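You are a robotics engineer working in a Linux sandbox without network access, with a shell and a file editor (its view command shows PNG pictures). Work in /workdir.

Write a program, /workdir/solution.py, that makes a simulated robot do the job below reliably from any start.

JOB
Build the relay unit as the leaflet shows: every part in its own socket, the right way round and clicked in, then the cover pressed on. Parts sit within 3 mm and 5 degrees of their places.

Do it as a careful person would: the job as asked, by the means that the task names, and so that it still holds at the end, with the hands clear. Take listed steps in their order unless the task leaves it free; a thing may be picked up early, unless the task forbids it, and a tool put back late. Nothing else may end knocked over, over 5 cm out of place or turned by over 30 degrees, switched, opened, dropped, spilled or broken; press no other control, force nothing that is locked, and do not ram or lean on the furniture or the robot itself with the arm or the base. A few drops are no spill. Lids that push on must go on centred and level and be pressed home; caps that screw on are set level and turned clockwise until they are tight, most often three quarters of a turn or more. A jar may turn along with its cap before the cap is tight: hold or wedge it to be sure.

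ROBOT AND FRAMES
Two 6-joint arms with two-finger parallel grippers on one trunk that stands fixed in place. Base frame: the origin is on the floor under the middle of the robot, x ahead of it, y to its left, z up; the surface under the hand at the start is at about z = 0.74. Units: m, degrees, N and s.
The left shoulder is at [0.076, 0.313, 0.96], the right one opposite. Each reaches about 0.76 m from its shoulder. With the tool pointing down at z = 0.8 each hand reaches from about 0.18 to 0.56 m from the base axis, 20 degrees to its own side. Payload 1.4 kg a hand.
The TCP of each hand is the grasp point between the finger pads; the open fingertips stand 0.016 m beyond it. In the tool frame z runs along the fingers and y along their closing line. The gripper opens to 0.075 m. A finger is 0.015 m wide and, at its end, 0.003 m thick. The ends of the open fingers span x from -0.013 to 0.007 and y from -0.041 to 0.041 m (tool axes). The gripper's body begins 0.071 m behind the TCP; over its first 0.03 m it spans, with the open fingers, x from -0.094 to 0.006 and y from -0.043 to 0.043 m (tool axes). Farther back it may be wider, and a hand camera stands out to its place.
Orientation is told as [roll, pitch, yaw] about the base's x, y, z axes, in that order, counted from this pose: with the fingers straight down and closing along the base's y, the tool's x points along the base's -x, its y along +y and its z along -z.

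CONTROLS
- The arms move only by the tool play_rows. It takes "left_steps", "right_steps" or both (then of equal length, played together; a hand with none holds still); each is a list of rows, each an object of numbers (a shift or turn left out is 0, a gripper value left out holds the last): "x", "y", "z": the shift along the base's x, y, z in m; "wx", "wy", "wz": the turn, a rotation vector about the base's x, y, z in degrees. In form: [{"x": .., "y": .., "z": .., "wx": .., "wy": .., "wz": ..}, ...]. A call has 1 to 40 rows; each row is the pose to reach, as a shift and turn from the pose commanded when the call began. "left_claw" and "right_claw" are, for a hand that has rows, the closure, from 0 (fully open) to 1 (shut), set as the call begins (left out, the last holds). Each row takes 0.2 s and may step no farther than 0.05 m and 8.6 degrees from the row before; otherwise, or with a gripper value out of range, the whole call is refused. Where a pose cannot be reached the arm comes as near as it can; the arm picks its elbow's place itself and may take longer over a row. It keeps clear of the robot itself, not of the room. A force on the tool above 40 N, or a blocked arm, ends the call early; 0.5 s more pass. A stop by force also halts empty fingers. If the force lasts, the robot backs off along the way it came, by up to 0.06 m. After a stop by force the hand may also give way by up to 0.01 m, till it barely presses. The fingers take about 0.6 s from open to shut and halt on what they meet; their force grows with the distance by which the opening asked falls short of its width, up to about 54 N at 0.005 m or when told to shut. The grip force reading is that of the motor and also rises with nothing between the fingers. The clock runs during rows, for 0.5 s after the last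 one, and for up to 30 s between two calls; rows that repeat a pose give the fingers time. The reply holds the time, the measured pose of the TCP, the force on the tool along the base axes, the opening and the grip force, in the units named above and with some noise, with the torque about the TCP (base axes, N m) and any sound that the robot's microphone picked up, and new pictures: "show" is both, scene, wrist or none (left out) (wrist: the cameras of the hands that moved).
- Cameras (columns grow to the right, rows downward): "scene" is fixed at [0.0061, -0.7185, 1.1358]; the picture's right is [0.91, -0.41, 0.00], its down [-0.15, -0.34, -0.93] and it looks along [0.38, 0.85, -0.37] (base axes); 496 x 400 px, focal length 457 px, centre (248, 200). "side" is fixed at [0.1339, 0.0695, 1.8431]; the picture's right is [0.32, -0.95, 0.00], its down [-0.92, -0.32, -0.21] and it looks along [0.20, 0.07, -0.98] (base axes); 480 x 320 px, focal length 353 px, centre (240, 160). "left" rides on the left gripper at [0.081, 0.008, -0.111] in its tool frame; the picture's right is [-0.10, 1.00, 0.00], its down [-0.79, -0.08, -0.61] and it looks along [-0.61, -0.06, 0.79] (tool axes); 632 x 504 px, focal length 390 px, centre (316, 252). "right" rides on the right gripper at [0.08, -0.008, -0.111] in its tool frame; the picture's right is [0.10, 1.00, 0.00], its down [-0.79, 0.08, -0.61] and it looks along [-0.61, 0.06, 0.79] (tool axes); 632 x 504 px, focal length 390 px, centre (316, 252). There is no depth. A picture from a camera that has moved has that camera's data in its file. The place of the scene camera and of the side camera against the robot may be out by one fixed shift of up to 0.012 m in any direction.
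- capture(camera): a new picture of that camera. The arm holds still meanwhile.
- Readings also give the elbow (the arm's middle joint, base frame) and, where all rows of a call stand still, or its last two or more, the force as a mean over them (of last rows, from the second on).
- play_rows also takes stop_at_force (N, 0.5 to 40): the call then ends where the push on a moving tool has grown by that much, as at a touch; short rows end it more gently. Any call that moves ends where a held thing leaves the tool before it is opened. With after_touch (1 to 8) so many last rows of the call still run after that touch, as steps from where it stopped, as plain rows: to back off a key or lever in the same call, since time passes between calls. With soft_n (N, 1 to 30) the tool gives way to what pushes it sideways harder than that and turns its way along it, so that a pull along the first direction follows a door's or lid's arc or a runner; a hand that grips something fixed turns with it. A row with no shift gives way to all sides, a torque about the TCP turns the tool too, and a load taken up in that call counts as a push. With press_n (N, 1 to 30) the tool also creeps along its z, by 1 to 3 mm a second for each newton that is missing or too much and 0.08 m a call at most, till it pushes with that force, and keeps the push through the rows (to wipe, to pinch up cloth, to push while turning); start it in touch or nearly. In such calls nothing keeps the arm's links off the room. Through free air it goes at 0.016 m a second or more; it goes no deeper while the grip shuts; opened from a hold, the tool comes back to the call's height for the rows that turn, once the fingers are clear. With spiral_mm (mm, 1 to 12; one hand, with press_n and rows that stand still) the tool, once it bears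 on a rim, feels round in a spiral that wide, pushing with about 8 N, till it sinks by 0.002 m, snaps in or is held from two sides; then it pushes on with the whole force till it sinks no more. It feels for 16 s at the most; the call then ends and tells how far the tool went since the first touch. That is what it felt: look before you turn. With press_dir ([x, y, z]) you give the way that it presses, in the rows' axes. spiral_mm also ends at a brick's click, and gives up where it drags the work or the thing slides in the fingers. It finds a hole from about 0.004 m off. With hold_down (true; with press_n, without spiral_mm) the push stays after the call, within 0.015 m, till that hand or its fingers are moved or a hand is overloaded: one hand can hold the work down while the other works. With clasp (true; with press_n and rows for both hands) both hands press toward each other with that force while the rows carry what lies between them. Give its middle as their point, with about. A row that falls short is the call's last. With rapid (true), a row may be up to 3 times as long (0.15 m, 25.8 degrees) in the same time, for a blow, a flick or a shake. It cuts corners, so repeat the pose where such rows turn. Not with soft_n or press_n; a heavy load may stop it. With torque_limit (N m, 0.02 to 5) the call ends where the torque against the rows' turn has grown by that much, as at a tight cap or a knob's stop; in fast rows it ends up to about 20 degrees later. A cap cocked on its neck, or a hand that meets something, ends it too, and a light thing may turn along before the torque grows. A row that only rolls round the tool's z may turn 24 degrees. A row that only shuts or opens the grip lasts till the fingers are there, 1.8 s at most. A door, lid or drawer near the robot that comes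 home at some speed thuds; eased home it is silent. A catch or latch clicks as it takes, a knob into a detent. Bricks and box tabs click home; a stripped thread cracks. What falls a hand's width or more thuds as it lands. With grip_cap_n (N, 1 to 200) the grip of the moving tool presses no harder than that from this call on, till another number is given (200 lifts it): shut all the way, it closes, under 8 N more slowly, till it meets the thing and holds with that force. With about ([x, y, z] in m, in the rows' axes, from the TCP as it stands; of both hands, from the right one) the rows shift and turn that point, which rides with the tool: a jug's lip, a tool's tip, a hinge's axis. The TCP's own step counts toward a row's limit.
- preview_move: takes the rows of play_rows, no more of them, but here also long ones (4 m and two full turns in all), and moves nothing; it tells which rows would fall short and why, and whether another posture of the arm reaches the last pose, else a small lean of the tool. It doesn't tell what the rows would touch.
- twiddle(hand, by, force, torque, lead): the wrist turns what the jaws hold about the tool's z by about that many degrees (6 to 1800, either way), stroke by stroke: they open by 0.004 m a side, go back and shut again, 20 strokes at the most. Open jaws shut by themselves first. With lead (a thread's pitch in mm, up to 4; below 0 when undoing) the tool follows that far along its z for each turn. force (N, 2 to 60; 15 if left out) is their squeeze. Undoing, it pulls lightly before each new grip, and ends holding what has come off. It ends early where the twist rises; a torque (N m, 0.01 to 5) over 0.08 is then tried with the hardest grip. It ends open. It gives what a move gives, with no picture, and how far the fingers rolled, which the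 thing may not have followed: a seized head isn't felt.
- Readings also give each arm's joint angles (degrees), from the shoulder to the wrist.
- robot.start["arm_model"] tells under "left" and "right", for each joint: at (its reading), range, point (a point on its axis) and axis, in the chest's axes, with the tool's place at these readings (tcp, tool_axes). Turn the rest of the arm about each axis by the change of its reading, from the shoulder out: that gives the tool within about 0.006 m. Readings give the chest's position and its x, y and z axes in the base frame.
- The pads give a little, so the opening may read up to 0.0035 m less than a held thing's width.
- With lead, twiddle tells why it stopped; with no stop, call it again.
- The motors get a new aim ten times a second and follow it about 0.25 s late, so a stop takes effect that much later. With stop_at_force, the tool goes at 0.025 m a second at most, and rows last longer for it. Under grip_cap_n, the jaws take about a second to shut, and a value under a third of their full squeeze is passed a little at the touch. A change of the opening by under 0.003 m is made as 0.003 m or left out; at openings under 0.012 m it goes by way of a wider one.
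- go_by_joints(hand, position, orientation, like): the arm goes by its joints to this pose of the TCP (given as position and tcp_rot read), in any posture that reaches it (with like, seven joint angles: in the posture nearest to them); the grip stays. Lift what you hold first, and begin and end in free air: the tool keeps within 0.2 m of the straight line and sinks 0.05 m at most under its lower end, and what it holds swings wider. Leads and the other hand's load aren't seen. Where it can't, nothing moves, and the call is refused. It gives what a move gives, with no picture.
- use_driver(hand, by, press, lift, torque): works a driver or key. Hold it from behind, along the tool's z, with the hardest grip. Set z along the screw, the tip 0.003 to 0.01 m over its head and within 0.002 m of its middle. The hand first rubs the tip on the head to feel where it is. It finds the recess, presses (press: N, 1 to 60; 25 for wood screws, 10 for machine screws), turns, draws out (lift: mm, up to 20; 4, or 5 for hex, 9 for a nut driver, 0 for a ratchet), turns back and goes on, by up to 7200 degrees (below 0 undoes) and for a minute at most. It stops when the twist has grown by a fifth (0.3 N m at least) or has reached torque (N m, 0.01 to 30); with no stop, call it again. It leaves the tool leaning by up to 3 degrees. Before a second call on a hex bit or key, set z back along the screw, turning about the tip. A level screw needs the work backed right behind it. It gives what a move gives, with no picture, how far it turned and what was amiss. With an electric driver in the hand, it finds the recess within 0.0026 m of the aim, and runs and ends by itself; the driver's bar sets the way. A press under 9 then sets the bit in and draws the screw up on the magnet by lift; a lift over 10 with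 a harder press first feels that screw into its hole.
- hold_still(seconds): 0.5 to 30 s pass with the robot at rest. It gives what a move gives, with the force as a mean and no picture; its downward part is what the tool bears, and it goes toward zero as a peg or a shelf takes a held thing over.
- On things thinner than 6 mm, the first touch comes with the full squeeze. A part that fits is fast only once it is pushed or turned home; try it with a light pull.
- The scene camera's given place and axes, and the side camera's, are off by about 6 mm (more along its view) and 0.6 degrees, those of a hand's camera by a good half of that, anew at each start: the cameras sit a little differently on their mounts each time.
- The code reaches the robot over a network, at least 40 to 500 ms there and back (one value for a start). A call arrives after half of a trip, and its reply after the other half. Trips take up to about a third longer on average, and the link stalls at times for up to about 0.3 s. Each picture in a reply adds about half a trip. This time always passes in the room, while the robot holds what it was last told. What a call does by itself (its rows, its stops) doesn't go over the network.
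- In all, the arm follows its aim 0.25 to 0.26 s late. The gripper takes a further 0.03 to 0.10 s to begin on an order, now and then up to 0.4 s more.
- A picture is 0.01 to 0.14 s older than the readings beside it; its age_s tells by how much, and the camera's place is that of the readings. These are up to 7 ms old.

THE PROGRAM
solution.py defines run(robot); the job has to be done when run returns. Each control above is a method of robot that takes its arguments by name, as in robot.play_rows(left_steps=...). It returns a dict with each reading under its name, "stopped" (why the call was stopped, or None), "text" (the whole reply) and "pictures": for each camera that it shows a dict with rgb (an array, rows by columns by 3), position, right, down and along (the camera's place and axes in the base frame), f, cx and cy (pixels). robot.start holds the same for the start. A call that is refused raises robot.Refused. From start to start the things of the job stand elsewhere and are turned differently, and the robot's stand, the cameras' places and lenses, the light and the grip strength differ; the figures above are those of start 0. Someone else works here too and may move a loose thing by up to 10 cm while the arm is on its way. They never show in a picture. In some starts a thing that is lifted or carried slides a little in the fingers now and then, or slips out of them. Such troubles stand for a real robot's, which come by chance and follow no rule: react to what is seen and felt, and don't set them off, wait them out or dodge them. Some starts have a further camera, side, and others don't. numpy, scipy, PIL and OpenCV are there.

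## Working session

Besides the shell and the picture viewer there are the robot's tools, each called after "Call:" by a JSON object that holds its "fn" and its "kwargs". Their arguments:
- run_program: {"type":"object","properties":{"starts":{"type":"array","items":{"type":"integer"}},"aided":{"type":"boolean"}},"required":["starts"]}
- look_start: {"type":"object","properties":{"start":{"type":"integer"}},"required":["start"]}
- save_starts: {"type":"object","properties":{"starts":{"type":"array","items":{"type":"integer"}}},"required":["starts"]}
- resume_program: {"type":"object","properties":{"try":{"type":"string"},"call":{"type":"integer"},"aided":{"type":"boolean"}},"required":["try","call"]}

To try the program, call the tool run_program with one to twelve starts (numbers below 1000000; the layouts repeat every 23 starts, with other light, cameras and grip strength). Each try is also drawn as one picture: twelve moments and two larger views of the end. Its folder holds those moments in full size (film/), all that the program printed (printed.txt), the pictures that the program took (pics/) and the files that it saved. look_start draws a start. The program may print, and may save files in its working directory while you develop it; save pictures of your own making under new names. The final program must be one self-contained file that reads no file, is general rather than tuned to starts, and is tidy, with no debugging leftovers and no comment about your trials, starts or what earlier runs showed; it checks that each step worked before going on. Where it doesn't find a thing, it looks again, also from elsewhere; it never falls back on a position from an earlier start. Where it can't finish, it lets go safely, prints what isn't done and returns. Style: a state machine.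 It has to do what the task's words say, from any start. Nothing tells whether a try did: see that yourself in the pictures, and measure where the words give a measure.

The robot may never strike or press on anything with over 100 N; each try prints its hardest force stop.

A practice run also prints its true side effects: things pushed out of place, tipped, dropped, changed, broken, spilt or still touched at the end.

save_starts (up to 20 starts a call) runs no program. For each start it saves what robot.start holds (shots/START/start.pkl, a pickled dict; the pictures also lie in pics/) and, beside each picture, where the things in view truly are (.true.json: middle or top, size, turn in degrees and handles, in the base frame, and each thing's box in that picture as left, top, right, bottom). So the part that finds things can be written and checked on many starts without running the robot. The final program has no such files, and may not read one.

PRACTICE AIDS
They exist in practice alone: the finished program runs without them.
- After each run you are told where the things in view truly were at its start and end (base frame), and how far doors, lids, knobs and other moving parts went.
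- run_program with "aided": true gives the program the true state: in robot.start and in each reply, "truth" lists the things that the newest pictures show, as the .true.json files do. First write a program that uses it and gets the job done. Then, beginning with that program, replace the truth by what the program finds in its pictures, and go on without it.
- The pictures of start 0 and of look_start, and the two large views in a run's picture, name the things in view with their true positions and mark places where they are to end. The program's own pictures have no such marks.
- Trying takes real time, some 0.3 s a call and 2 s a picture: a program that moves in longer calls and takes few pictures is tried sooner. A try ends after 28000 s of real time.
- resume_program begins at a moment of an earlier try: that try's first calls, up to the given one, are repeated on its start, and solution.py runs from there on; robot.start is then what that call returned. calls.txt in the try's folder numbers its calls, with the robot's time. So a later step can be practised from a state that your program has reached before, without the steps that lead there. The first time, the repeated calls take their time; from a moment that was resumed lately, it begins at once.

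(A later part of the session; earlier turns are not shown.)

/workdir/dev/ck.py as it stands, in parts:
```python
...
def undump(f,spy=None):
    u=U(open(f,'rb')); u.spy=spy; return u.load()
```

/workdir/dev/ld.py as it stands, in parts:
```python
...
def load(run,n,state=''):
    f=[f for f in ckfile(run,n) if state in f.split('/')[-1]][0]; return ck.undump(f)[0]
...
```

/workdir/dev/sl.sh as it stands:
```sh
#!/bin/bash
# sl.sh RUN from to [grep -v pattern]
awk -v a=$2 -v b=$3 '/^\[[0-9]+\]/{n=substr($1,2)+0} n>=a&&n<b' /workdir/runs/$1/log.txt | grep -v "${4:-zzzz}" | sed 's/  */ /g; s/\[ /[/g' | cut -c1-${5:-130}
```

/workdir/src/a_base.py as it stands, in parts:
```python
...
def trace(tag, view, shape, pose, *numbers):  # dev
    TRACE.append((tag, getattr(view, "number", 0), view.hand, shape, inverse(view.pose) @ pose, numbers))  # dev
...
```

```bash
cd /workdir; cat src/i_reach.py; cat dev/lg.py dev/ld.py dev/tr.py
```

```text
from h_scene import *

# ----------------------------------------------------------------------------- room to move

BODY = [box(104, 116, -93, -59, -42), box(64, 64, -190, -93, -44), box(50, 56, -143, -93, 88), box(90, 26, -136, -112, 25)]
# Balls that stand for the limbs: number of the link, place in it, radius.
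LIMBS = ([(1, (0, 0, z), 48) for z in (140, 200, 264)] + [(2, (-55, 0, z), 42) for z in (50, 110, 170)]
         + [(3, (0, 0, 0), 45), (4, (0, 0, 0), 42), (6, (-42, 0, -85), 70), (6, (88, 0, -118), 38)])
LIMB_RADII = np.array([radius for _, _, radius in LIMBS], float)
FOREARM = slice(3, 8)


def gripper_cloud():
    """Points on the gripper, the play that each needs, and the side of the finger that carries it (0: none)."""
    rows = []
    for z in (16, 13, 9.5, 5.5, 1, -4, -10, -17, -25, -35, -47):
        front, back, inner, outer = (np.interp(-z, -FINGER[:, 0], column) for column in FINGER.T[1:])
        for x in np.linspace(back, front, min(6, math.ceil((front - back) / 4) + 1)):
            rows += [(x, side * y, z, 0.03 * (16 - z), side) for side in (-1, 1) for y in (inner, outer)]
    rows += [(*point, 3, 0) for solid in BODY for point in solid.skin(45)]
    rows = np.array(rows, np.float32)
    return rows[:, :3], rows[:, 3], rows[:, 4]


CLOUD, CLOUD_PLAY, CLOUD_SIDE = gripper_cloud()


def carry_all(poses, points):
    """carry for an array of poses."""
    poses = poses.astype(np.float32)
    return points.astype(np.float32) @ poses[:, :3, :3].transpose(0, 2, 1) + poses[:, None, :3, 3]


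def inverses(poses):
    out = np.tile(np.eye(4), (len(poses), 1, 1))
    out[:, :3, :3] = poses[:, :3, :3].transpose(0, 2, 1)
    out[:, :3, 3:] = -out[:, :3, :3] @ poses[:, :3, 3:]
    return out


def moved(poses, offsets):
    out = poses.copy()
    out[..., :3, 3] += offsets
    return out


def gripper_points(poses, openings):
    spread = np.multiply.outer(np.broadcast_to(openings, len(poses)) / 2, CLOUD_SIDE).astype(np.float32)
    return carry_all(poses, CLOUD) + spread[..., None] * poses[:, None, :3, 1].astype(np.float32)


def gripper_distance(points, openings):
    """A lower bound of the distance from the gripper, for sets of points in its frame."""
    x, y, z = np.ascontiguousarray(np.moveaxis(points, -1, 0))
    y, depth = np.abs(y), 16 - z
    across = y - np.reshape(openings, (-1, 1)).astype(np.float32) / 2
    back, outer = np.minimum(-3.2 - 0.89 * depth, 36.3 - 1.65 * depth), np.maximum(2.1 + 0.175 * depth, 0.42 * depth - 4.8)
    least = functools.reduce(np.maximum, (-depth, depth - 78, x - 8, (back - x) * 0.76, -across, across - outer))
    for solid in BODY:
        (left, _, low), (right, side, high) = solid.low.tolist(), solid.high.tolist()
        least = np.minimum(least, functools.reduce(np.maximum, (left - x, x - right, y - side, low - z, z - high)))
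    return least


def limb_points(hand, joints):
    chain = links(hand, joints)
    return np.stack([chain[link][..., :3, :] @ (*place, 1) for link, place, _ in LIMBS], -2)


def strain(joints, care=1.0):
    """Cost of postures: none in the middle of the joints' ranges, infinite near their ends and with a straight elbow."""
    margins = np.minimum(joints - LOW_LIMIT, HIGH_LIMIT - joints)
    possible = (margins.min(-1) > 3 * care) & (joints[..., 2] > 20 + 12 * care)
    margins[..., 2] = np.minimum(margins[..., 2], (joints[..., 2] - 26) * 0.55)
    margins[..., 4] = (margins[..., 4] - 6) * 0.6
    return np.where(possible, (np.maximum(20 - margins, 0) ** 2).sum(-1) / 100, np.inf)


def tight(room, least, care=1.0):
    """Cost of having little room."""
    return np.where(room >= least * care, (1.3 * least / np.maximum(room, least / 3)) ** 2, np.inf)


class Arm:
    """One arm: its readings, the pose that it aims at, its camera's mount and what it holds."""

    def __init__(self, name, calibration):
        self.name, self.calibration = name, calibration
        self.reading = self.aim = self.mount = None
        self.opening, self.shut, self.force, self.gain = OPEN, False, np.zeros(3), np.ones(3)
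        self.held = self.grasp = None

    @property
    def tool(self):
        return self.calibration.true_pose(self.name, joints_for(self.name, self.reading))

    @property
    def home(self):
        return shift(280, SIDE[self.name] * 430, TABLE + 210) @ spin(2, SIDE[self.name] * 30) @ spin(1, 180)

    def joints(self, poses):
        return joints_for(self.name, inverse(self.calibration.foot_error(self.name)) @ poses)

    def poses(self, joints):
        return self.calibration.foot_error(self.name) @ links(self.name, joints)[-1]

    def angles(self, poses):
        """The joint angles as the motors count them."""
        return self.joints(poses) - self.calibration.errors[self.name][:6]

    def strain(self, poses, care=1.0):
        return strain(self.angles(poses), care)

    def room(self, poses, openings, solids, far=15.0):
        """How far the gripper and the limbs stay from solids at each pose."""
        limbs = limb_points(self.name, self.joints(poses))[:, FOREARM]
        return np.minimum(clearance(gripper_points(poses, openings), CLOUD_PLAY, solids, far),
                          clearance(limbs, LIMB_RADII[FOREARM], solids, far))

    def load_room(self, poses, solids, far=15.0):
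        """The same for the thing that is held."""
        if self.held is None:
            return np.full(len(poses), far)
        return clearance(carry_all(poses @ inverse(self.grasp.pose), self.held.kind.skin), 0.0, solids, far)

    def room_to(self, other, poses):
        """How far it stays from the other arm."""
        points = gripper_points(inverse(other.tool) @ poses, self.opening)
        grippers = (gripper_distance(points, other.opening) - CLOUD_PLAY).min(1)
        return np.minimum(grippers, limb_room(self, poses, other, other.tool[None]))

    def courses(self, start, goal):
        """Ways by the joints from one pose to another, raised more and more, as functions of the share done."""
        first, last = self.joints(start), self.joints(goal)

        def course(lift, back, shares):
            poses = self.poses(first + shares[:, None] * (last - first))
            inward = unit((shoulder(self.name) - poses[:, :3, 3]) * (1, 1, 0))
            rise = lift * np.sin(math.pi / 2 * np.minimum(1, 4 * np.minimum(shares, 1 - shares)))
            return moved(poses, rise[:, None] * (UP + back * inward))

        return [functools.partial(course, 0, 0)] + [
            functools.partial(course, lift, back) for lift in (30, 70, 120) for back in (0, 0.5, 1.2)]

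    def way(self, start, goal, solids, other, wanted):
        """Poses along a way to a goal that keeps the wanted room, except near its ends; or None."""
        shares = np.linspace(0, 1, 61)
        for course in self.courses(start, goal):
            poses = course(shares)
            room = np.min([self.room(poses, self.opening, solids, 30), self.load_room(poses, solids, 30),
                           self.room_to(other, poses)], 0)
            gone, left = (np.linalg.norm(poses[:, :3, 3] - pose[:3, 3], axis=1) for pose in (start, goal))
            ends = np.minimum(room[[0, -1]], wanted) - 1.5
            needed = np.minimum(wanted, np.minimum(ends[0] + gone * wanted / 150, ends[1] + left * wanted / 150))
            joints = self.angles(poses)
            low, high = np.min([LOW_LIMIT + 3, *joints[[0, -1]]], 0), np.max([HIGH_LIMIT - 3, *joints[[0, -1]]], 0)
            if (room >= needed).all() and (joints > low - 1).all() and (joints < high + 1).all() and joints[:, 2].min() > 9:
                steps = np.array([apart(a, b) for a, b in zip(poses, poses[1:])]) / (34, 6.5)
                effort = np.r_[0, np.cumsum(np.maximum(steps.max(1), np.abs(np.diff(joints, axis=0)).max(1) / 9) + 1e-6)]
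                marks = np.linspace(0, effort[-1], math.ceil(effort[-1]) + 1)[1:]
                return list(course(np.interp(marks, effort, shares)))
        return None

    def viewpoints(self, point, distance, solids, earlier):
        """Tool poses from which the camera sees a point beyond the fingers, and their costs.

        Views from the earlier camera places cost more.
        """
        x, y, _ = point - shoulder(self.name)
        grid = np.array(list(itertools.product(range(-60, 61, 20), range(-30, 41, 10), range(-90, 91, 30), (1, 1.25, 1.6))))
        turns = spins(2, grid[:, 0]) @ spins(1, 180 - grid[:, 1]) @ spins(2, grid[:, 0] + grid[:, 2])
        turns = spin(2, math.degrees(math.atan2(y, x))) @ turns
        camera = inverse(self.mount)
        ray = camera[:3, :3] @ unit((0, -0.31, 1))
        sight = turns[:, :3, :3] @ ray
        eyes = point - sight * distance * grid[:, 3:]
        poses = moved(turns, eyes - turns[:, :3, :3] @ camera[:3, 3])
        costs = self.strain(poses) + 5 * (grid[:, 3] - 1) + 12 * (sight[:, 2] + 0.88) ** 2 + (grid[:, 2] / 150) ** 2
        for eye in earlier:
            costs += 5 * np.exp(-(np.linalg.norm(sight - unit(point - eye), axis=1) / 0.45) ** 2)
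        good = np.argsort(costs)[:min(200, np.isfinite(costs).sum())]
        lines = point - sight[good, None] * np.linspace(12, 150, 30)[:, None]
        blocked = clearance(lines, 0.0, [solid for solid in solids if solid.distance(point[None])[0] > 3], 8.0) < 2
        return poses[good], costs[good] + 4 * blocked + tight(self.room(poses[good], self.opening, solids, 30), 14)


def limb_room(arm, poses, other, other_poses):
    """How far the limbs of two arms stay from each other and from the other gripper."""
    own, theirs = limb_points(arm.name, arm.joints(poses)), limb_points(other.name, other.joints(other_poses))
    gaps = np.linalg.norm(own[:, :, None] - theirs[:, None], axis=3) - LIMB_RADII - LIMB_RADII[:, None]
    gaps[:, -2:, -2:] = np.inf
    return gaps.min((1, 2))
"lg.py RUN a b : calls"
import sys,glob; sys.path.insert(0,'/workdir/dev'); import ck, numpy as np
T,L=ck.undump(sorted(glob.glob(f"/workdir/runs/{sys.argv[1]}*"))[0]+'/trace.pkl')
for l in L:
    if int(sys.argv[2])<=l['n']<=int(sys.argv[3]) and l['call']!='capture':
        h=[k for k in l['kw'] if k.endswith('steps')][0][:-6]; row,n=l['kw'][h+'_steps']
        print(l['n'],l['tag'],h[0],n,np.round([row[k]*1000 for k in 'xyz'],1),l['kw'].get(h+'_claw',''),np.round(np.array(l[h+'_position'])*1000,1),l[h+'_tcp_rot'],l[h+'_contact_force'],l[h+'_opening'],
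          [x[:160] for x in l['text'].split('\n') if x and not x.startswith(('clock','left_','right_','chest','left joints','right joints'))],{k:l[k] for k in l if 'sound' in k or 'hear' in k} or '')
"load a checkpoint offline"
import sys,glob,time; sys.path.insert(0,'/workdir/dev'); import ck
from m_job import *
np.set_printoptions(precision=1,suppress=True,linewidth=170)
def ckfile(run,n):
    d=sorted(glob.glob(f'/workdir/runs/{run}*'))[0]; return glob.glob(f'{d}/ck/{n}_*.pkl')
def load(run,n,state=''):
    f=[f for f in ckfile(run,n) if state in f.split('/')[-1]][0]; return ck.undump(f)[0]
def why(job,arm,goal):
    rig=job.rig; other=rig.other(arm); solids=rig.solids(arm)+[STRAY_THINGS]; start=arm.tool
    print('start',start[:3,3],arm.joints(start),'goal',goal[:3,3],arm.joints(goal),'other',other.tool[:3,3])
    for c in arm.courses(start,goal)[:5]:
        p=c(np.linspace(0,1,13)); j=arm.joints(p)
        print(' room',arm.room(p,arm.opening,solids,30),'load',arm.load_room(p,solids,30).min(),'oth',arm.room_to(other,p).min(),'lim',((j>LOW_LIMIT-2)&(j<HIGH_LIMIT+2)).all(0)*1)
"tr.py RUN n1 n2 ... [tag=..] [z=..] : overlays of traced fits at call numbers"
import sys,glob,json; sys.path.insert(0,'/workdir/dev'); import ck
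from k_rig import *
from PIL import Image
def rundir(r): return sorted(glob.glob(f'/workdir/runs/{r}*'))[0]
def picture(run,n,hand):
    d=rundir(run); T,L=ck.undump(d+'/trace.pkl'); caps=[l['n'] for l in L if l['call']=='capture']
    fs=sorted((f for f in glob.glob(d+'/pics/*.png') if not f.split('/')[-1].startswith('000')),key=lambda f:int(f.split('/')[-1].split('_')[0]))
    f=fs[len(fs)-len(caps)+caps.index(n)]; j=json.load(open(f[:-4]+'.json')); return np.array(Image.open(f).convert('RGB')),j
def draw(rgb,j,items,size=400,margin=25,full=False):
    v=View(dict(rgb=rgb,f=j['f'],cx=j['cx'],cy=j['cy']),np.eye(4))
    w=(0,0,*v.size) if full or not items else v.window(items[0][0],items[0][1],margin) or (0,0,*v.size)
    k=max(1,min(6,round(size/max(w[2]-w[0],w[3]-w[1])+.4))); im=cv2.resize(rgb[w[1]:w[3],w[0]:w[2]],None,fx=k,fy=k,interpolation=cv2.INTER_CUBIC)
    for (sh,loc),c in zip(items,[(255,0,255),(255,255,0),(0,255,255)]*3):
        f=v.draw([(sh,loc)],w,k); g=np.r_[sh.group,-1][f]; e=(g!=np.roll(g,1,0))|(g!=np.roll(g,1,1)); im[e]=(im[e]*.45+np.array(c)*.55)
    s=size/max(im.shape[:2]); im=cv2.resize(im,None,fx=s,fy=s,interpolation=cv2.INTER_AREA); out=np.zeros((size,size,3),np.uint8); out[:im.shape[0],:im.shape[1]]=im; return out
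def save(ims,cols):
    ims=ims+[ims[0]*0]*(-len(ims)%cols); Image.fromarray(np.vstack([np.hstack(ims[i:i+cols]) for i in range(0,len(ims),cols)])).save('/workdir/view/a.png')
if __name__=='__main__':
    o=dict(a.split('=') for a in sys.argv[2:] if '=' in a); ns=[int(a) for a in sys.argv[2:] if '=' not in a]; run=sys.argv[1]
    T,L=ck.undump(rundir(run)+'/trace.pkl'); ims=[]; caps=[l['n'] for l in L if l['call']=='capture']
    for n in ns:
        n=max(c for c in caps if c<=n); it=[t for t in T if t[1]==n and o.get('tag','') in t[0]]; rgb,j=picture(run,n,None)
        items=[(t[3],t[4]) for t in it]
        im=draw(rgb,j,items if 'raw' not in o else [],int(o.get('z',400)),int(o.get('m',25)),'full' in o); cv2.putText(im,f'{n} '+' '.join(f'{t[0]} {t[5][-1]:.2f}' for t in it),(3,14),0,.45,(255,0,0),1); ims.append(im)
    save(ims,int(o.get('c',min(3,len(ims)))))
```

```bash
cd /workdir; cat src/e_arm.py | sed -n 1,75p; cat > dev/t40.py <<'E'
from ld import *
T,L=ck.undump('/workdir/runs/027_start0/trace.pkl')
for l in L:
    if l['n'] in (421,426,427,428,413,414,416): print(l['n'],l['right_joint angles'],l['right_position'],l['kw'].keys(), l['clock'])
print([l for l in L if l['n']==427][0]['text'])
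E
cd dev; python t40.py; cat ck.py; ls ../runs/027_start0 ../runs/027_start0/film
```

```text
from d_fit import *

# ----------------------------------------------------------------------------- the arms

LOW_LIMIT = np.array([-148.0, -88.0, 2.0, -88.0, -88.0, -118.0])
HIGH_LIMIT = np.array([148.0, 118.0, 175.0, 88.0, 88.0, 118.0])
JOINT_AXES = ((2, 1), (1, 1), (1, 1), (1, 1), (0, -1), (2, 1))
JOINT_PLACES = ((60, 300, 960), (20, 0, 0), (0, 0, 264), (-60, 0, 245), (0, 0, 74), (0, 0, 0))
TOOL_PLACE = np.array([44.0, 0.0, 166.3])
LINK_MASSES = ((1, (0, 0, 132), 1.2), (2, (-50, 0, 125), 1.0), (3, (0, 0, 60), 0.45), (4, (0, 0, 10), 0.4),
               (5, (0, 0, 70), 0.7))
JOINT_STIFFNESS = np.array([80.0, 80.0, 80.0, 10.0, 10.0, 10.0])
STEP_UNITS = np.r_[np.ones(3), np.full(3, math.pi / 180)]


def shoulder(hand):
    return np.array(JOINT_PLACES[0], float) * (1, SIDE[hand], 1)


def spins(axis, degrees):
    """spin for an array of angles."""
    c, s = np.cos(np.radians(degrees)), np.sin(np.radians(degrees))
    i, j = (axis + 1) % 3, (axis + 2) % 3
    poses = np.tile(np.eye(4), np.shape(degrees) + (1, 1))
    poses[..., i, i], poses[..., i, j], poses[..., j, i], poses[..., j, j] = c, -s, s, c
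    return poses


def links(hand, joints):
    """Poses of the six links and of the tool, for one set of joint angles or an array of them."""
    poses, pose = [], np.eye(4)
    for number, ((axis, sign), place) in enumerate(zip(JOINT_AXES, JOINT_PLACES)):
        pose = pose @ shift(*(place if number else shoulder(hand))) @ spins(axis, sign * joints[..., number])
        poses.append(pose)
    return poses + [pose @ shift(*TOOL_PLACE)]


def joints_for(hand, poses):
    """Joint angles for tool poses; the elbow's angle is 0 where they are out of reach."""
    rot = poses[..., :3, :3]
    wrist = poses[..., :3, 3] - rot @ TOOL_PLACE - shoulder(hand)
    pan = np.degrees(np.arctan2(wrist[..., 1], wrist[..., 0]))
    local = spins(2, -pan)[..., :3, :3] @ rot
    sway = np.degrees(np.arcsin(np.clip(local[..., 1, 2], -1, 1)))
    pitch = (np.degrees(np.arctan2(local[..., 0, 2], local[..., 2, 2])) + 45) % 360 - 45
    rest = (spins(0, sway) @ spins(1, -pitch))[..., :3, :3] @ local
    roll = np.degrees(np.arctan2(rest[..., 1, 0], rest[..., 0, 0]))
    out = np.hypot(wrist[..., 0], wrist[..., 1]) - 20 - 74 * np.sin(np.radians(pitch))
    up = wrist[..., 2] - 74 * np.cos(np.radians(pitch))
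    upper, fore = 264.0, math.hypot(60, 245)
    cosine = (out ** 2 + up ** 2 - upper ** 2 - fore ** 2) / (2 * upper * fore)
    bend = np.arccos(np.clip(cosine, -1, 1))
    lift = np.degrees(np.arctan2(out, up) - np.arctan2(fore * np.sin(bend), upper + fore * np.cos(bend)))
    elbow = np.degrees(bend + math.atan2(60, 245))
    return np.stack([pan, lift, np.where(cosine < 1, elbow, 0), pitch - lift - elbow, sway, roll], -1)


def jacobian(chain):
    """Step of the tool for one degree of each joint."""
    axes = np.array([sign * link[:3, axis] for link, (axis, sign) in zip(chain, JOINT_AXES)])
    levers = chain[-1][:3, 3] - np.array([link[:3, 3] for link in chain[:6]])
    rot = chain[-1][:3, :3]
    return np.c_[np.cross(axes, levers) @ rot, axes @ rot].T * (math.pi / 180)


def gravity_torques(chain):
    """Torque of the links' weight about each joint, in N m."""
    axes = np.array([sign * link[:3, axis] for link, (axis, sign) in zip(chain, JOINT_AXES)])
    points = np.array([link[:3, 3] for link in chain[:6]])
    torques = np.zeros(6)
    for number, place, mass in LINK_MASSES:
        levers = carry(chain[number], place) - points[:number + 1]
        torques[:number + 1] += (levers[:, 0] * axes[:number + 1, 1] - levers[:, 1] * axes[:number + 1, 0]) * mass * 0.00981
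    return torques

413 [31.2, 60.4, 0.0, 52.8, 29.9, 96.8, -87.0] [0.6375, -0.0244, 0.8602] dict_keys(['right_steps']) 668.0
414 [31.2, 60.4, 0.0, 52.9, 29.9, 97.1, -86.9] [0.6373, -0.0246, 0.86] dict_keys(['right_steps']) 668.8
416 [46.2, 25.0, 0.0, 108.2, 4.4, 100.5, -2.4] [0.4145, 0.0234, 0.8707] dict_keys(['right_steps']) 672.2
421 [-32.7, 3.6, 0.0, 111.5, 67.1, 88.5, -4.2] [0.2549, -0.4238, 0.9352] dict_keys(['right_steps']) 685.1
426 [-32.6, 3.6, 0.0, 111.5, 67.1, 88.5, -4.1] [0.2552, -0.4238, 0.9353] dict_keys(['left_steps']) 701.5
427 [22.0, 49.3, 0.0, 63.2, 1.6, 95.0, -88.2] [0.7161, -0.0972, 0.9965] dict_keys(['right_steps']) 707.2
428 [15.8, 44.9, 0.0, 69.0, 10.8, 91.2, -79.0] [0.695, -0.1691, 0.9599] dict_keys(['right_steps']) 708.8
clock: 707.2
left_position: [0.2851, 0.432, 0.9455]
left_tcp_rot: [2.7, -1.8, 27.6]
left_contact_force: [2.3, 0.0, 0.0]
left_ft_torque: [-0.04, 0.08, 0.0]
left_opening: 0.0129
left_finger_force: 0.0
left_joint angles: [-28.5, 6.0, 0.0, 105.9, 66.3, 92.7, -0.9]
left_elbow: [0.1011, 0.3231, 1.223]
right_position: [0.7161, -0.0972, 0.9965]
right_tcp_rot: [-66.0, 0.4, 106.7]
right_contact_force: [-13.6, -7.8, 2.8]
right_ft_torque: [0.31, -0.12, -0.08]
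right_opening: 0.0288
right_finger_force: 8.0
right_joint angles: [22.0, 49.3, 0.0, 63.2, 1.6, 95.0, -88.2]
right_elbow: [0.264, -0.217, 1.1319]
right joints allow a turn about the tool's z of: [210.0, -20.0]
chest position: [-0.0002, 0.0001, 0.96]
chest axes: [[1.0, 0.0005, 0.0], [-0.0005, 1.0, 0.0], [0.0, 0.0, 1.0]]
stops so far: 1
stopped in row 24 (right hand): the arm was blocked (hand on something outside); the commanded pose is now the measured one
"dev: call logging and checkpoints"
import sys; sys.path.insert(0,'/workdir/src')
import pickle,io,os,time,glob,numpy as np
import c_models as M, b_shape as B
KINDS={k.name:k for k in [M.NEST,M.LEFT_TRAY,M.RIGHT_TRAY,M.REST,M.LEAFLET,M.BOARD,M.COVER]+M.SMALL_KINDS}
class Spy:
    def __init__(s,robot): s.r=robot; s.start=robot.start; s.Refused=robot.Refused; s.n=0; s.log=[]; s.tag=''; s.last=robot.start; s.spent=0
    def __getattr__(s,name):
        def call(**kw):
            t=time.time(); r=getattr(s.r,name)(**kw); s.n+=1; s.spent+=time.time()-t
            d={k:v for k,v in r.items() if k!='pictures'}; d.update(n=s.n,call=name,kw={k:(v[-1],len(v)) if k.endswith('steps') else v for k,v in kw.items()},tag=s.tag); s.log.append(d)
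            if name!='capture': s.last=r
            return r
        return call
    def extra(s,r=None):
        return [l for l in (r or s.last)['text'].split('\n') if l and not l.startswith(('clock','left_','right_','chest','left joints','right joints'))]
class P(pickle.Pickler):
    def persistent_id(s,o):
        if isinstance(o,M.Kind): return ('kind',o.name)
        if isinstance(o,Spy): return ('spy',)
        if isinstance(o,B.Shape):
            if o is M.PALM: return ('palm',)
            for k in KINDS.values():
                if k.shape is o: return ('shape',k.name)
class U(pickle.Unpickler):
    def persistent_load(s,i): return {'kind':lambda:KINDS[i[1]],'spy':lambda:s.spy,'palm':lambda:M.PALM,'shape':lambda:KINDS[i[1]].shape}[i[0]]()
def dump(o,f):
    os.makedirs(os.path.dirname(f) or '.',exist_ok=True)
    with open(f,'wb') as h: P(h).dump(o)
def undump(f,spy=None):
    u=U(open(f,'rb')); u.spy=spy; return u.load()
../runs/027_start0:
calls.txt
ck
film
film.png
log.txt
pics
printed.txt
solution.py
trace.pkl

../runs/027_start0/film:
00_0s.png
01_72s.png
02_169s.png
03_278s.png
04_432s.png
05_668s.png
06_1026s.png
07_1273s.png
08_1576s.png
09_1944s.png
10_2654s.png
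11_3055s.png
```

View /workdir/runs/027_start0/film.png

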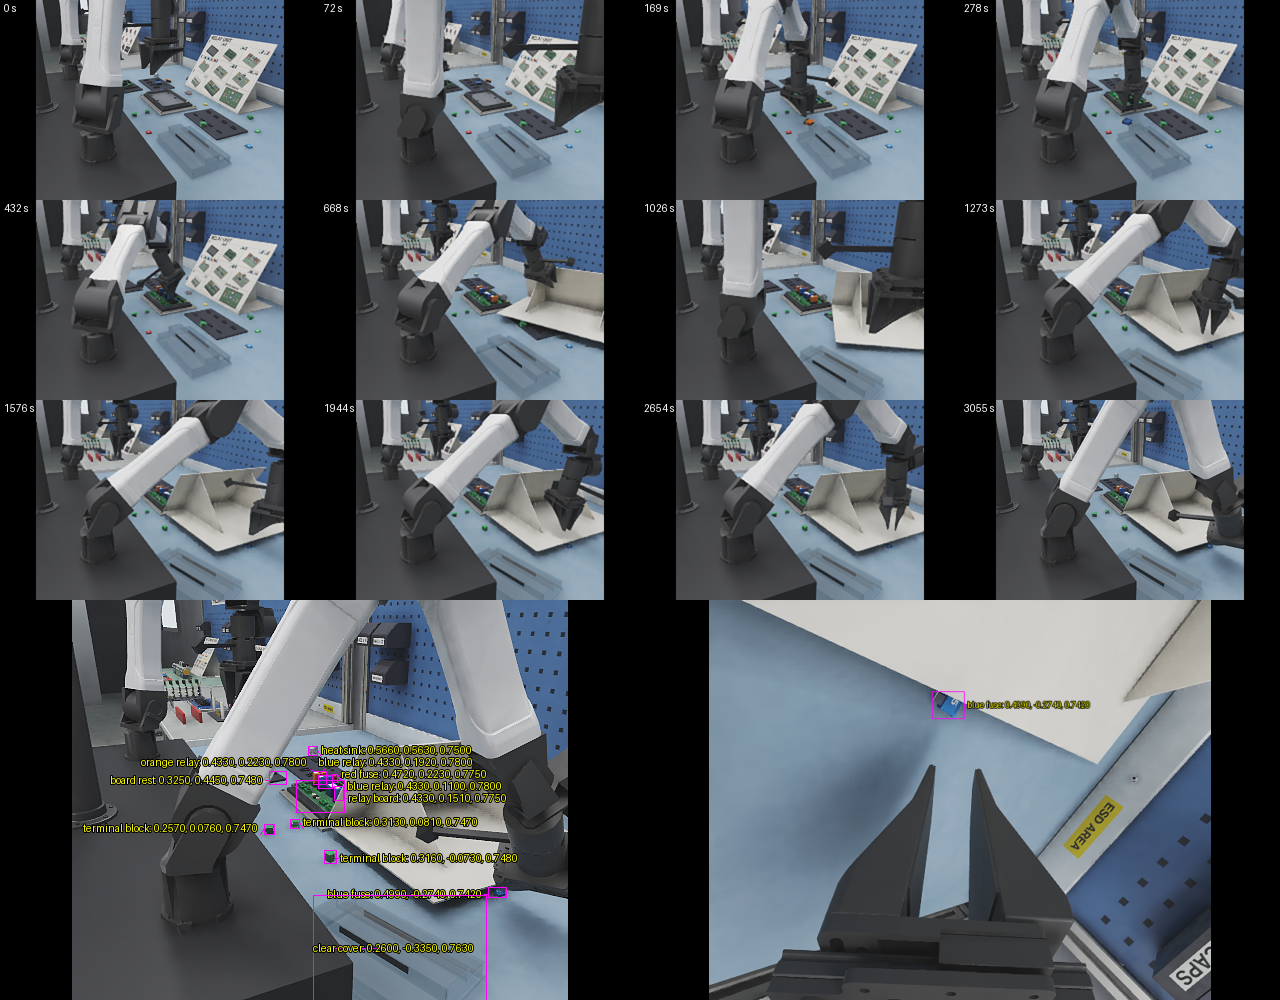

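```bash
cd /workdir; grep -n "LEAFLET" src/c_models.py src/f_bench.py; grep -n "def find_leaflet" -A32 src/f_bench.py; grep -n "LEAFLET =" -B2 -A8 src/c_models.py; cat > dev/t40.py <<'E'
from ld import *
job=load('027_start0',403,'search')
p=job.scene.fixtures['leaflet'].pose; print(p[:3,3],math.degrees(math.atan2(p[1,0],p[0,0])))
import json
for f in glob.glob('/workdir/shots/0/pics/*.true.json'):
    for t in json.load(open(f)):
        if 'leaf' in str(t).lower(): print(f,t)
E
cd dev; python t40.py; python tr.py 027_start0 405 408 411 415 full=1 z=420 c=2
```

```text
src/c_models.py:238:LEAFLET = leaflet_kind()
86:def find_leaflet(plan, nest):
87-    """Pose of the middle of the leaflet's foot, with y pointing away from the robot, or None."""
88-    red, _, blue = np.moveaxis(plan.smooth, -1, 0)
89-    x, y = np.moveaxis(plan.ground(np.stack(np.meshgrid(*map(np.arange, plan.size)), -1), TABLE)[..., :2], -1, 0)
90-    ahead = (x > nest[0, 3] + 110) & (x < nest[0, 3] + 290) & (np.abs(y - nest[1, 3]) < 380)
91-    columns, rows = largest_patch(ahead & (red > 170) & (blue - red < 22)).astype(int).T
92-    if len(set(columns)) < 80:
93-        return None
94-    edge = np.array([(x[row, column], y[row, column]) for column in set(columns) for row in [rows[columns == column].max()]])
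95-    lines = [(np.sum(np.abs((edge - point) @ (math.cos(a), math.sin(a))) < 4), a, *point)
96-             for a in np.radians(np.arange(-20, 21)) for point in edge[::5]]
97-    _, angle, *point = max(lines)
98-    pose = shift(*point, TABLE) @ spin(2, math.degrees(angle) - 90)
99-    along, off, _ = carry(inverse(pose), np.c_[edge, edge[:, 0]]).T
100-    foot = along[np.abs(off) < 6]
101-    return pose @ shift((foot.min() + foot.max()) / 2, np.median(off[np.abs(off) < 6]))
102-
103-
104-def strip_pairs(views, others, count=4):
105-    """Poses of the cover at which the views show two thin dark lines where its grip strips would be."""
106-    cell = 2.0
107-    plan = mosaic(views, TABLE + 40, cell)
108-    lines = cv2.morphologyEx(np.log(plan.smooth.mean(2) + 20), cv2.MORPH_BLACKHAT, np.ones((7, 7)))
109-    things = [(shape, inverse(plan.pose) @ pose) for shape, pose in others]
110-    taken = cv2.dilate((plan.draw(things, (0, 0, *plan.size), 1) >= 0).astype(np.uint8), np.ones((9, 9)))
111-    lines = np.minimum(lines, 0.2) * (taken == 0) * plan.covered
112-    lines, found = np.pad(lines.astype(np.float32), 40), []
113-    for angle in range(0, 180, 3):
114-        pose = shift(500, 50, TABLE) @ spin(2, angle)
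115-        sums = []
116-        for y in (-22.6, 22.6):
117-            ends = plan.project(carry(pose, [(-50, y, 40), (50, y, 40)])) - plan.project(carry(pose, (0, 0, 40)))
118-            sums.append(np.mean([lines[40 + row:row - 40, 40 + column:column - 40]
236-
237-
238:LEAFLET = leaflet_kind()
[636.5 141.5 740. ] -90.0
```

View /workdir/view/a.png

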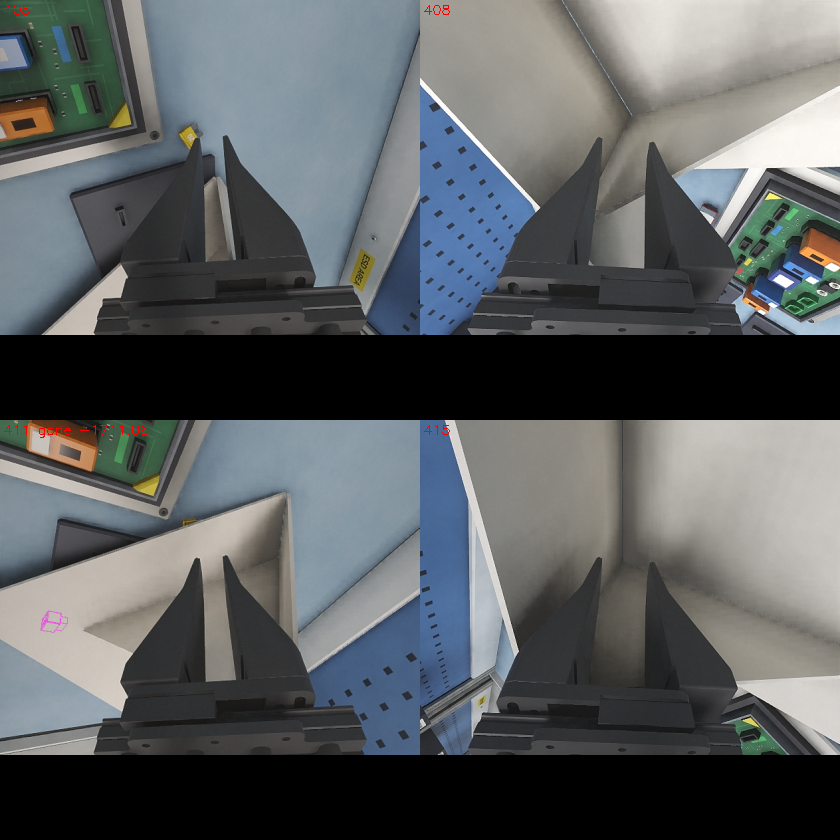

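```bash
cd /workdir; sed -n 222,238p src/c_models.py; cd dev; python lg.py 027_start0 340 404 | cut -c1-140 | awk '$4>7'; python tr.py 027_start0 343 345 348 392 401 403 full=1 z=400 c=3
```

```text
REST = tray_kind("rest", 200.4, ribs=(-62, 62))
RELAYS = {colour: relay_kind(colour) for colour in ("orange", "blue")}
FUSES = {colour: fuse_kind(colour) for colour in FUSE_COLOURS}
BLOCK, SINK, RADIO, BOARD = block_kind(), sink_kind(), radio_kind(), board_kind()
COVER = Kind("cover", cover_shape(), [box(198, 128, 0, 28), box(191, 45.6, 28, 46)], [(1, box(100, 45.6, 30, 46))],
             depth=8.0, symmetric=True)
SMALL_KINDS = [*RELAYS.values(), *FUSES.values(), BLOCK, SINK, RADIO]


def leaflet_kind():
    foot, top = rect(424, 200, 0, 100), rect(424, 47, 0, 176.5)
    shape = Shape()
    shape.loft([(foot, 0), (top, 272)], "paper")
    return Kind("leaflet", shape.done(), [taper(foot, 0, top, 272)])


LEAFLET = leaflet_kind()
342 inspect r 14 [-160.5 -128.7  -34.6]  [269.7 -52.2 796.8] [5.4, -8.4, 80.1] [0.3, 2.0, 0.3] 0.0188 [] 
344 inspect r 18 [   1.9 -379.5  153.9]  [ 271.9 -429.9  951.1] [-1.2, 1.4, -29.0] [1.2, -0.3, -0.2] 0.0188 [] 
345 inspect l 19 [ -16.3 -517.1 -151.6]  [285.8 -90.4 817.4] [-9.3, -21.2, -61.3] [-2.8, 7.1, 6.0] 0.037 [] 
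348 pick l 19 [  7.2 519.5 140. ]  [276.8 432.9 937.8] [1.5, -0.5, 27.6] [3.3, 1.0, -0.4] 0.037 [] 
349 pick r 19 [ -15.   366.1 -161.9]  [271.7 -67.1 802.1] [-3.7, 1.0, 84.2] [1.7, -2.1, 5.7] 0.0328 [] 
351 pick r 8 [ -6.5   4.3 -23.9]  [259.5 -60.8 778. ] [0.4, 0.2, 85.0] [0.9, 0.1, 8.0] 0.0328 [] 
355 pick r 9 [ 7.3 -2.2  7.5]  [256.9 -61.6 770.6] [1.4, 0.0, 85.3] [-0.3, -0.2, -0.1] 0.0328 [] 
357 pick r 8 [ 4.  -1.8  1.8]  [260.7 -63.3 771.7] [0.6, 0.3, 85.3] [-0.3, 0.2, 0.7] 0.0328 [] 
363 hand_over r 24 [ 63.8 -13.5  79.5]  [326.5 -78.2 865.4] [-1.0, 42.1, -64.6] [1.8, 0.7, 0.5] 0.0174 [] 
366 hand_over l 17 [  54.9 -466.4  -19.7]  [334.5 -32.4 919.6] [-48.1, 4.2, 14.0] [-2.9, 1.1, 0.5] 0.014 [] 
369 hand_over l 8 [  0.5 -23.8 -17.1]  [332.9 -55.2 903.4] [-46.0, 4.9, 14.1] [-2.0, 1.5, 0.1] 0.014 [] 
372 hand_over l 8 [ 0.7 -2.3  0.7]  [332.4 -57.3 903.6] [-45.2, 4.1, 14.2] [-1.4, 1.1, 0.4] 0.014 [] 
375 hand_over l 8 [ 1.5 -0.6  0.4]  [335.  -58.6 905. ] [-45.2, 4.1, 14.3] [-3.4, 1.8, 0.4] 0.014 [] 
381 hand_over l 8 [ 0.  -0.7  1.3]  [336.  -75.4 890.8] [-45.3, 4.7, 14.4] [-0.4, 1.6, 0.1] 0.014 [] 
386 hand_over r 8 [ 12.9 -33.9  34.9]  [ 356.5 -118.   908.6] [-11.0, 45.1, -82.0] [0.0, -0.2, -1.8] 0.0274 [] 
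387 hand_over r 13 [ -85.2 -312.7   41. ]  [ 273.6 -430.8  951.9] [-1.2, 1.3, -28.9] [1.9, -0.3, 0.2] 0.0274 [] 
389 insert l 20 [137.1 295.6 -65.2]  [473.6 218.1 825.9] [2.9, -3.3, -91.1] [-2.7, 0.4, 0.6] 0.0039 [] 
402 inspect l 8 [  89.8 -176.8  -21.7]  [575.1  49.7 818. ] [21.5, -11.3, -117.5] [-2.3, 4.7, 2.8] 0.0129 [] 
404 search l 8 [-50.2 -10.4  46.9]  [515.3  39.2 848.1] [31.8, 4.1, -84.0] [3.2, -1.5, -0.7] 0.0129 [] 
```

View /workdir/view/a.png

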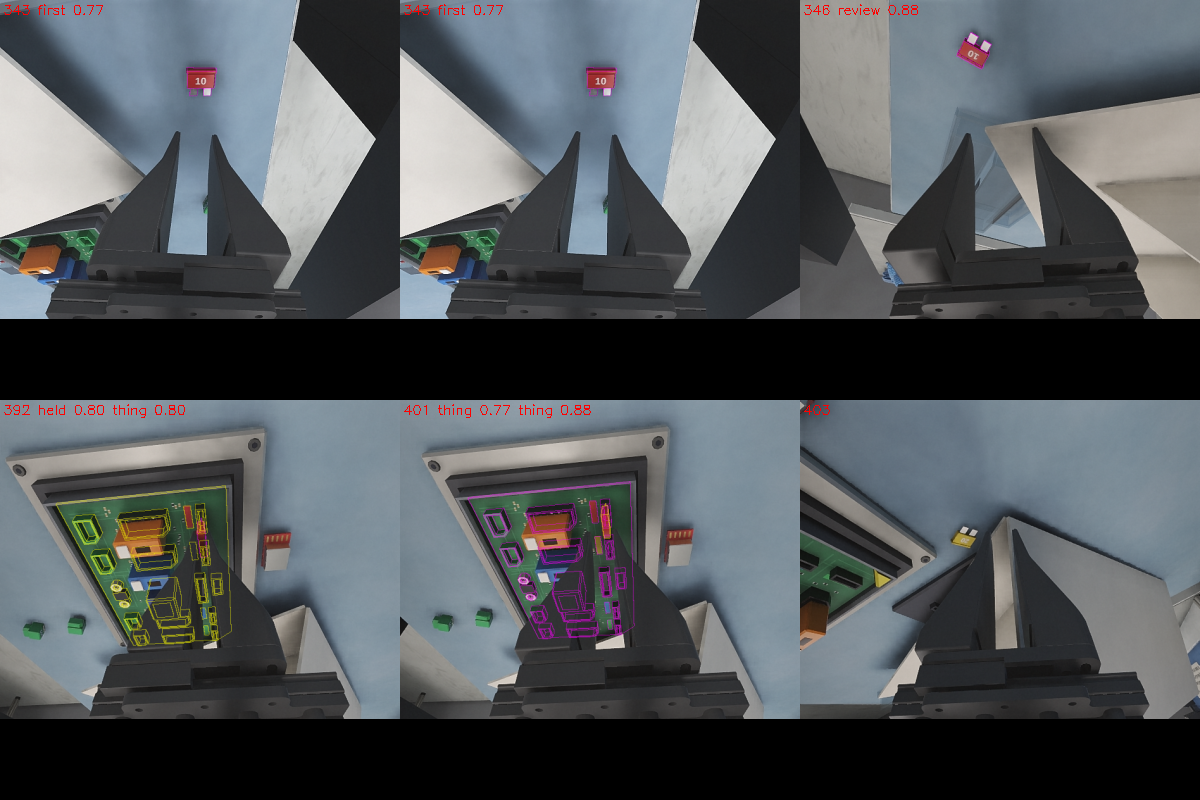

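View /workdir/start0/pics/000_side.png

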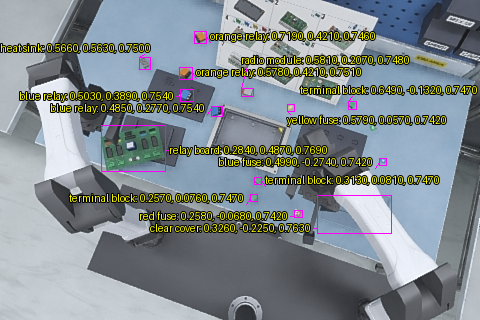

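```bash
cd /workdir/dev; grep -n " 43[0-9]\.[0-9] s" ../runs/027_start0/calls.txt | head -2; python lg.py 027_start0 255 340 | cut -c1-140 | awk '$4>9'; python tr.py 027_start0 264 267 269 271 274 284 290 316 340 full=1 z=380 c=3; ./sl.sh 027_start0 265 290 "close in"
```

```text
261:261 430.1 s play_rows
262:262 430.2 s capture
266 inspect r 21 [-157.7 -539.8  126.7]  [ 271.9 -430.5  952.7] [-1.3, 0.6, -29.2] [0.8, -0.5, 1.3] 0.019 [] 
267 inspect l 15 [ 398.7   10.3 -157.7]  [683.6 441.4 791.6] [-42.3, -2.9, 101.4] [-2.9, -0.9, 1.0] 0.037 [] 
269 inspect l 24 [-22.4 -18.   48.6]  [663.3 424.3 841.5] [28.9, -19.9, -59.9] [-2.3, 0.0, 0.7] 0.037 [] 
273 pick l 13 [ 30.    7.1 -38. ]  [707.6 420.  797. ] [5.0, -48.0, -8.2] [-12.1, -3.1, 1.1] 0.056 [] 
285 hand_over l 22 [-387.7 -428.3  152.2]  [311.6  -5.  950.3] [85.3, -22.2, -120.4] [0.6, -0.2, 0.2] 0.0269 [] 
287 hand_over r 15 [ 86.1 375.1  17.7]  [356.7 -55.  970.9] [-27.7, 47.2, -96.6] [-0.2, -0.4, 1.5] 0.0221 [] 
311 hand_over l 24 [ 16.6 409.   -4.7]  [286.9 429.8 951.7] [2.8, -2.3, 27.2] [2.7, 1.4, 0.8] 0.037 [] 
314 insert r 20 [  79.8  115.1 -108.8]  [427.1  79.4 835.6] [-2.1, -31.0, 2.2] [-0.9, -0.7, -0.4] 0.0118 [] 
337 push r 10 [46.3 41.6 63.5]  [428.4  78.7 804.6] [-1.9, -31.6, 2.4] [0.4, 0.3, 1.8] 0.0118 [] 
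[265] 292s choose blue relay
[265] 292s inspect orange relay
 first 87.54 0.90 [1. 0. -0.] [704.6 427.7 746.5]
 review 204.78 0.89 [1. 0. 0.]
[271] 299s pick orange relay
 plan left pick 6.86 tilt 45.00 grasp 0.40 29.00 38.00
 thing orange relay 0.88 [-3.4 1. 0.2 -0.5 -0.6 -1.1]
 thing orange relay 0.87 [-3. -4. 7.1 0.1 -0.5 -0.9]
 thing orange relay 0.88 [-2.7 -5.5 8. -0.3 -0.4 -0.7]
 thing orange relay 0.88 [-2.8 -4.9 7.6 0.1 -0.3 -0.9]
 down [-0.2 0.7 -0.6] 0.00
 gripped 26.90 of 29.00 off [0.6 0.7 0.2 0. -0.2 0. ]
[283] 306s hold orange relay
 held 0.75 [8.3 0.4 -14.3 0.8 -1.3 -0.2]
 plan left hand over 4.09
[284] 307s hand_over orange relay
 meet r False 331 0.75 [1.3 -0.9 1.5]
 meet l False 157 0.56 [-2.9 -0.2 -11.9]
 meet l True 205 0.80 [0. -1.7 12. ]
 meet r True 218 0.52 [2.1 1.2 -2.6]
 meet r False 279 0.76 [-1.1 -0.3 1. ]
 meet l False 153 0.55 [-2.1 0.9 -7.9]
 meet l True 205 0.84 [0.1 -0.4 10.7]
 meet r True 272 0.46 [1.6 -1.5 -1.9]
 meet r False 298 0.75 [-0.9 -0.2 2.3]
 meet l False 146 0.59 [-2. 0.6 -6.7]
 meet l True 205 0.85 [0.1 -0.4 8.4]
 meet r True 245 0.48 [1.2 1.6 -1. ]
 meet r False 285 0.75 [-0.5 -0.6 2.1]
 meet l False 150 0.57 [-1.6 0.8 -7.1]
 meet l True 206 0.87 [-0.1 -0.2 5.6]
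 meet r True 247 0.61 [0.9 4. -4.1]
 meet r False 286 0.75 [-0.3 -1.2 4.6]
 meet l False 140 0.52 [0.2 0.6 -4.8]
 meet l True 204 0.85 [-0.3 -0.1 1.8]
 meet r True 233 0.90 [0.1 1.7 0.5]
 meet r False 235 0.75 [0.1 -0.3 2. ]
 meet l False 160 0.64 [0.8 0.6 -5. ]
 meet l True 205 0.85 [-0.6 -0. -0.2]
 meet r True 256 0.88 [0. 0.5 -0.6]
 meet r False 252 0.76 [-0.1 -0. 0.4]
 meet l False 151 0.64 [-0. 0.6 -6.2]
 meet l True 204 0.85 [-0.4 0. -0.1]
 meet r True 256 0.88 [0.1 0.3 -0.8]
 gripped 11.80 of 13.00 off [0.8 -0.1 -1.6 0.2 -0.6 0.2]
```

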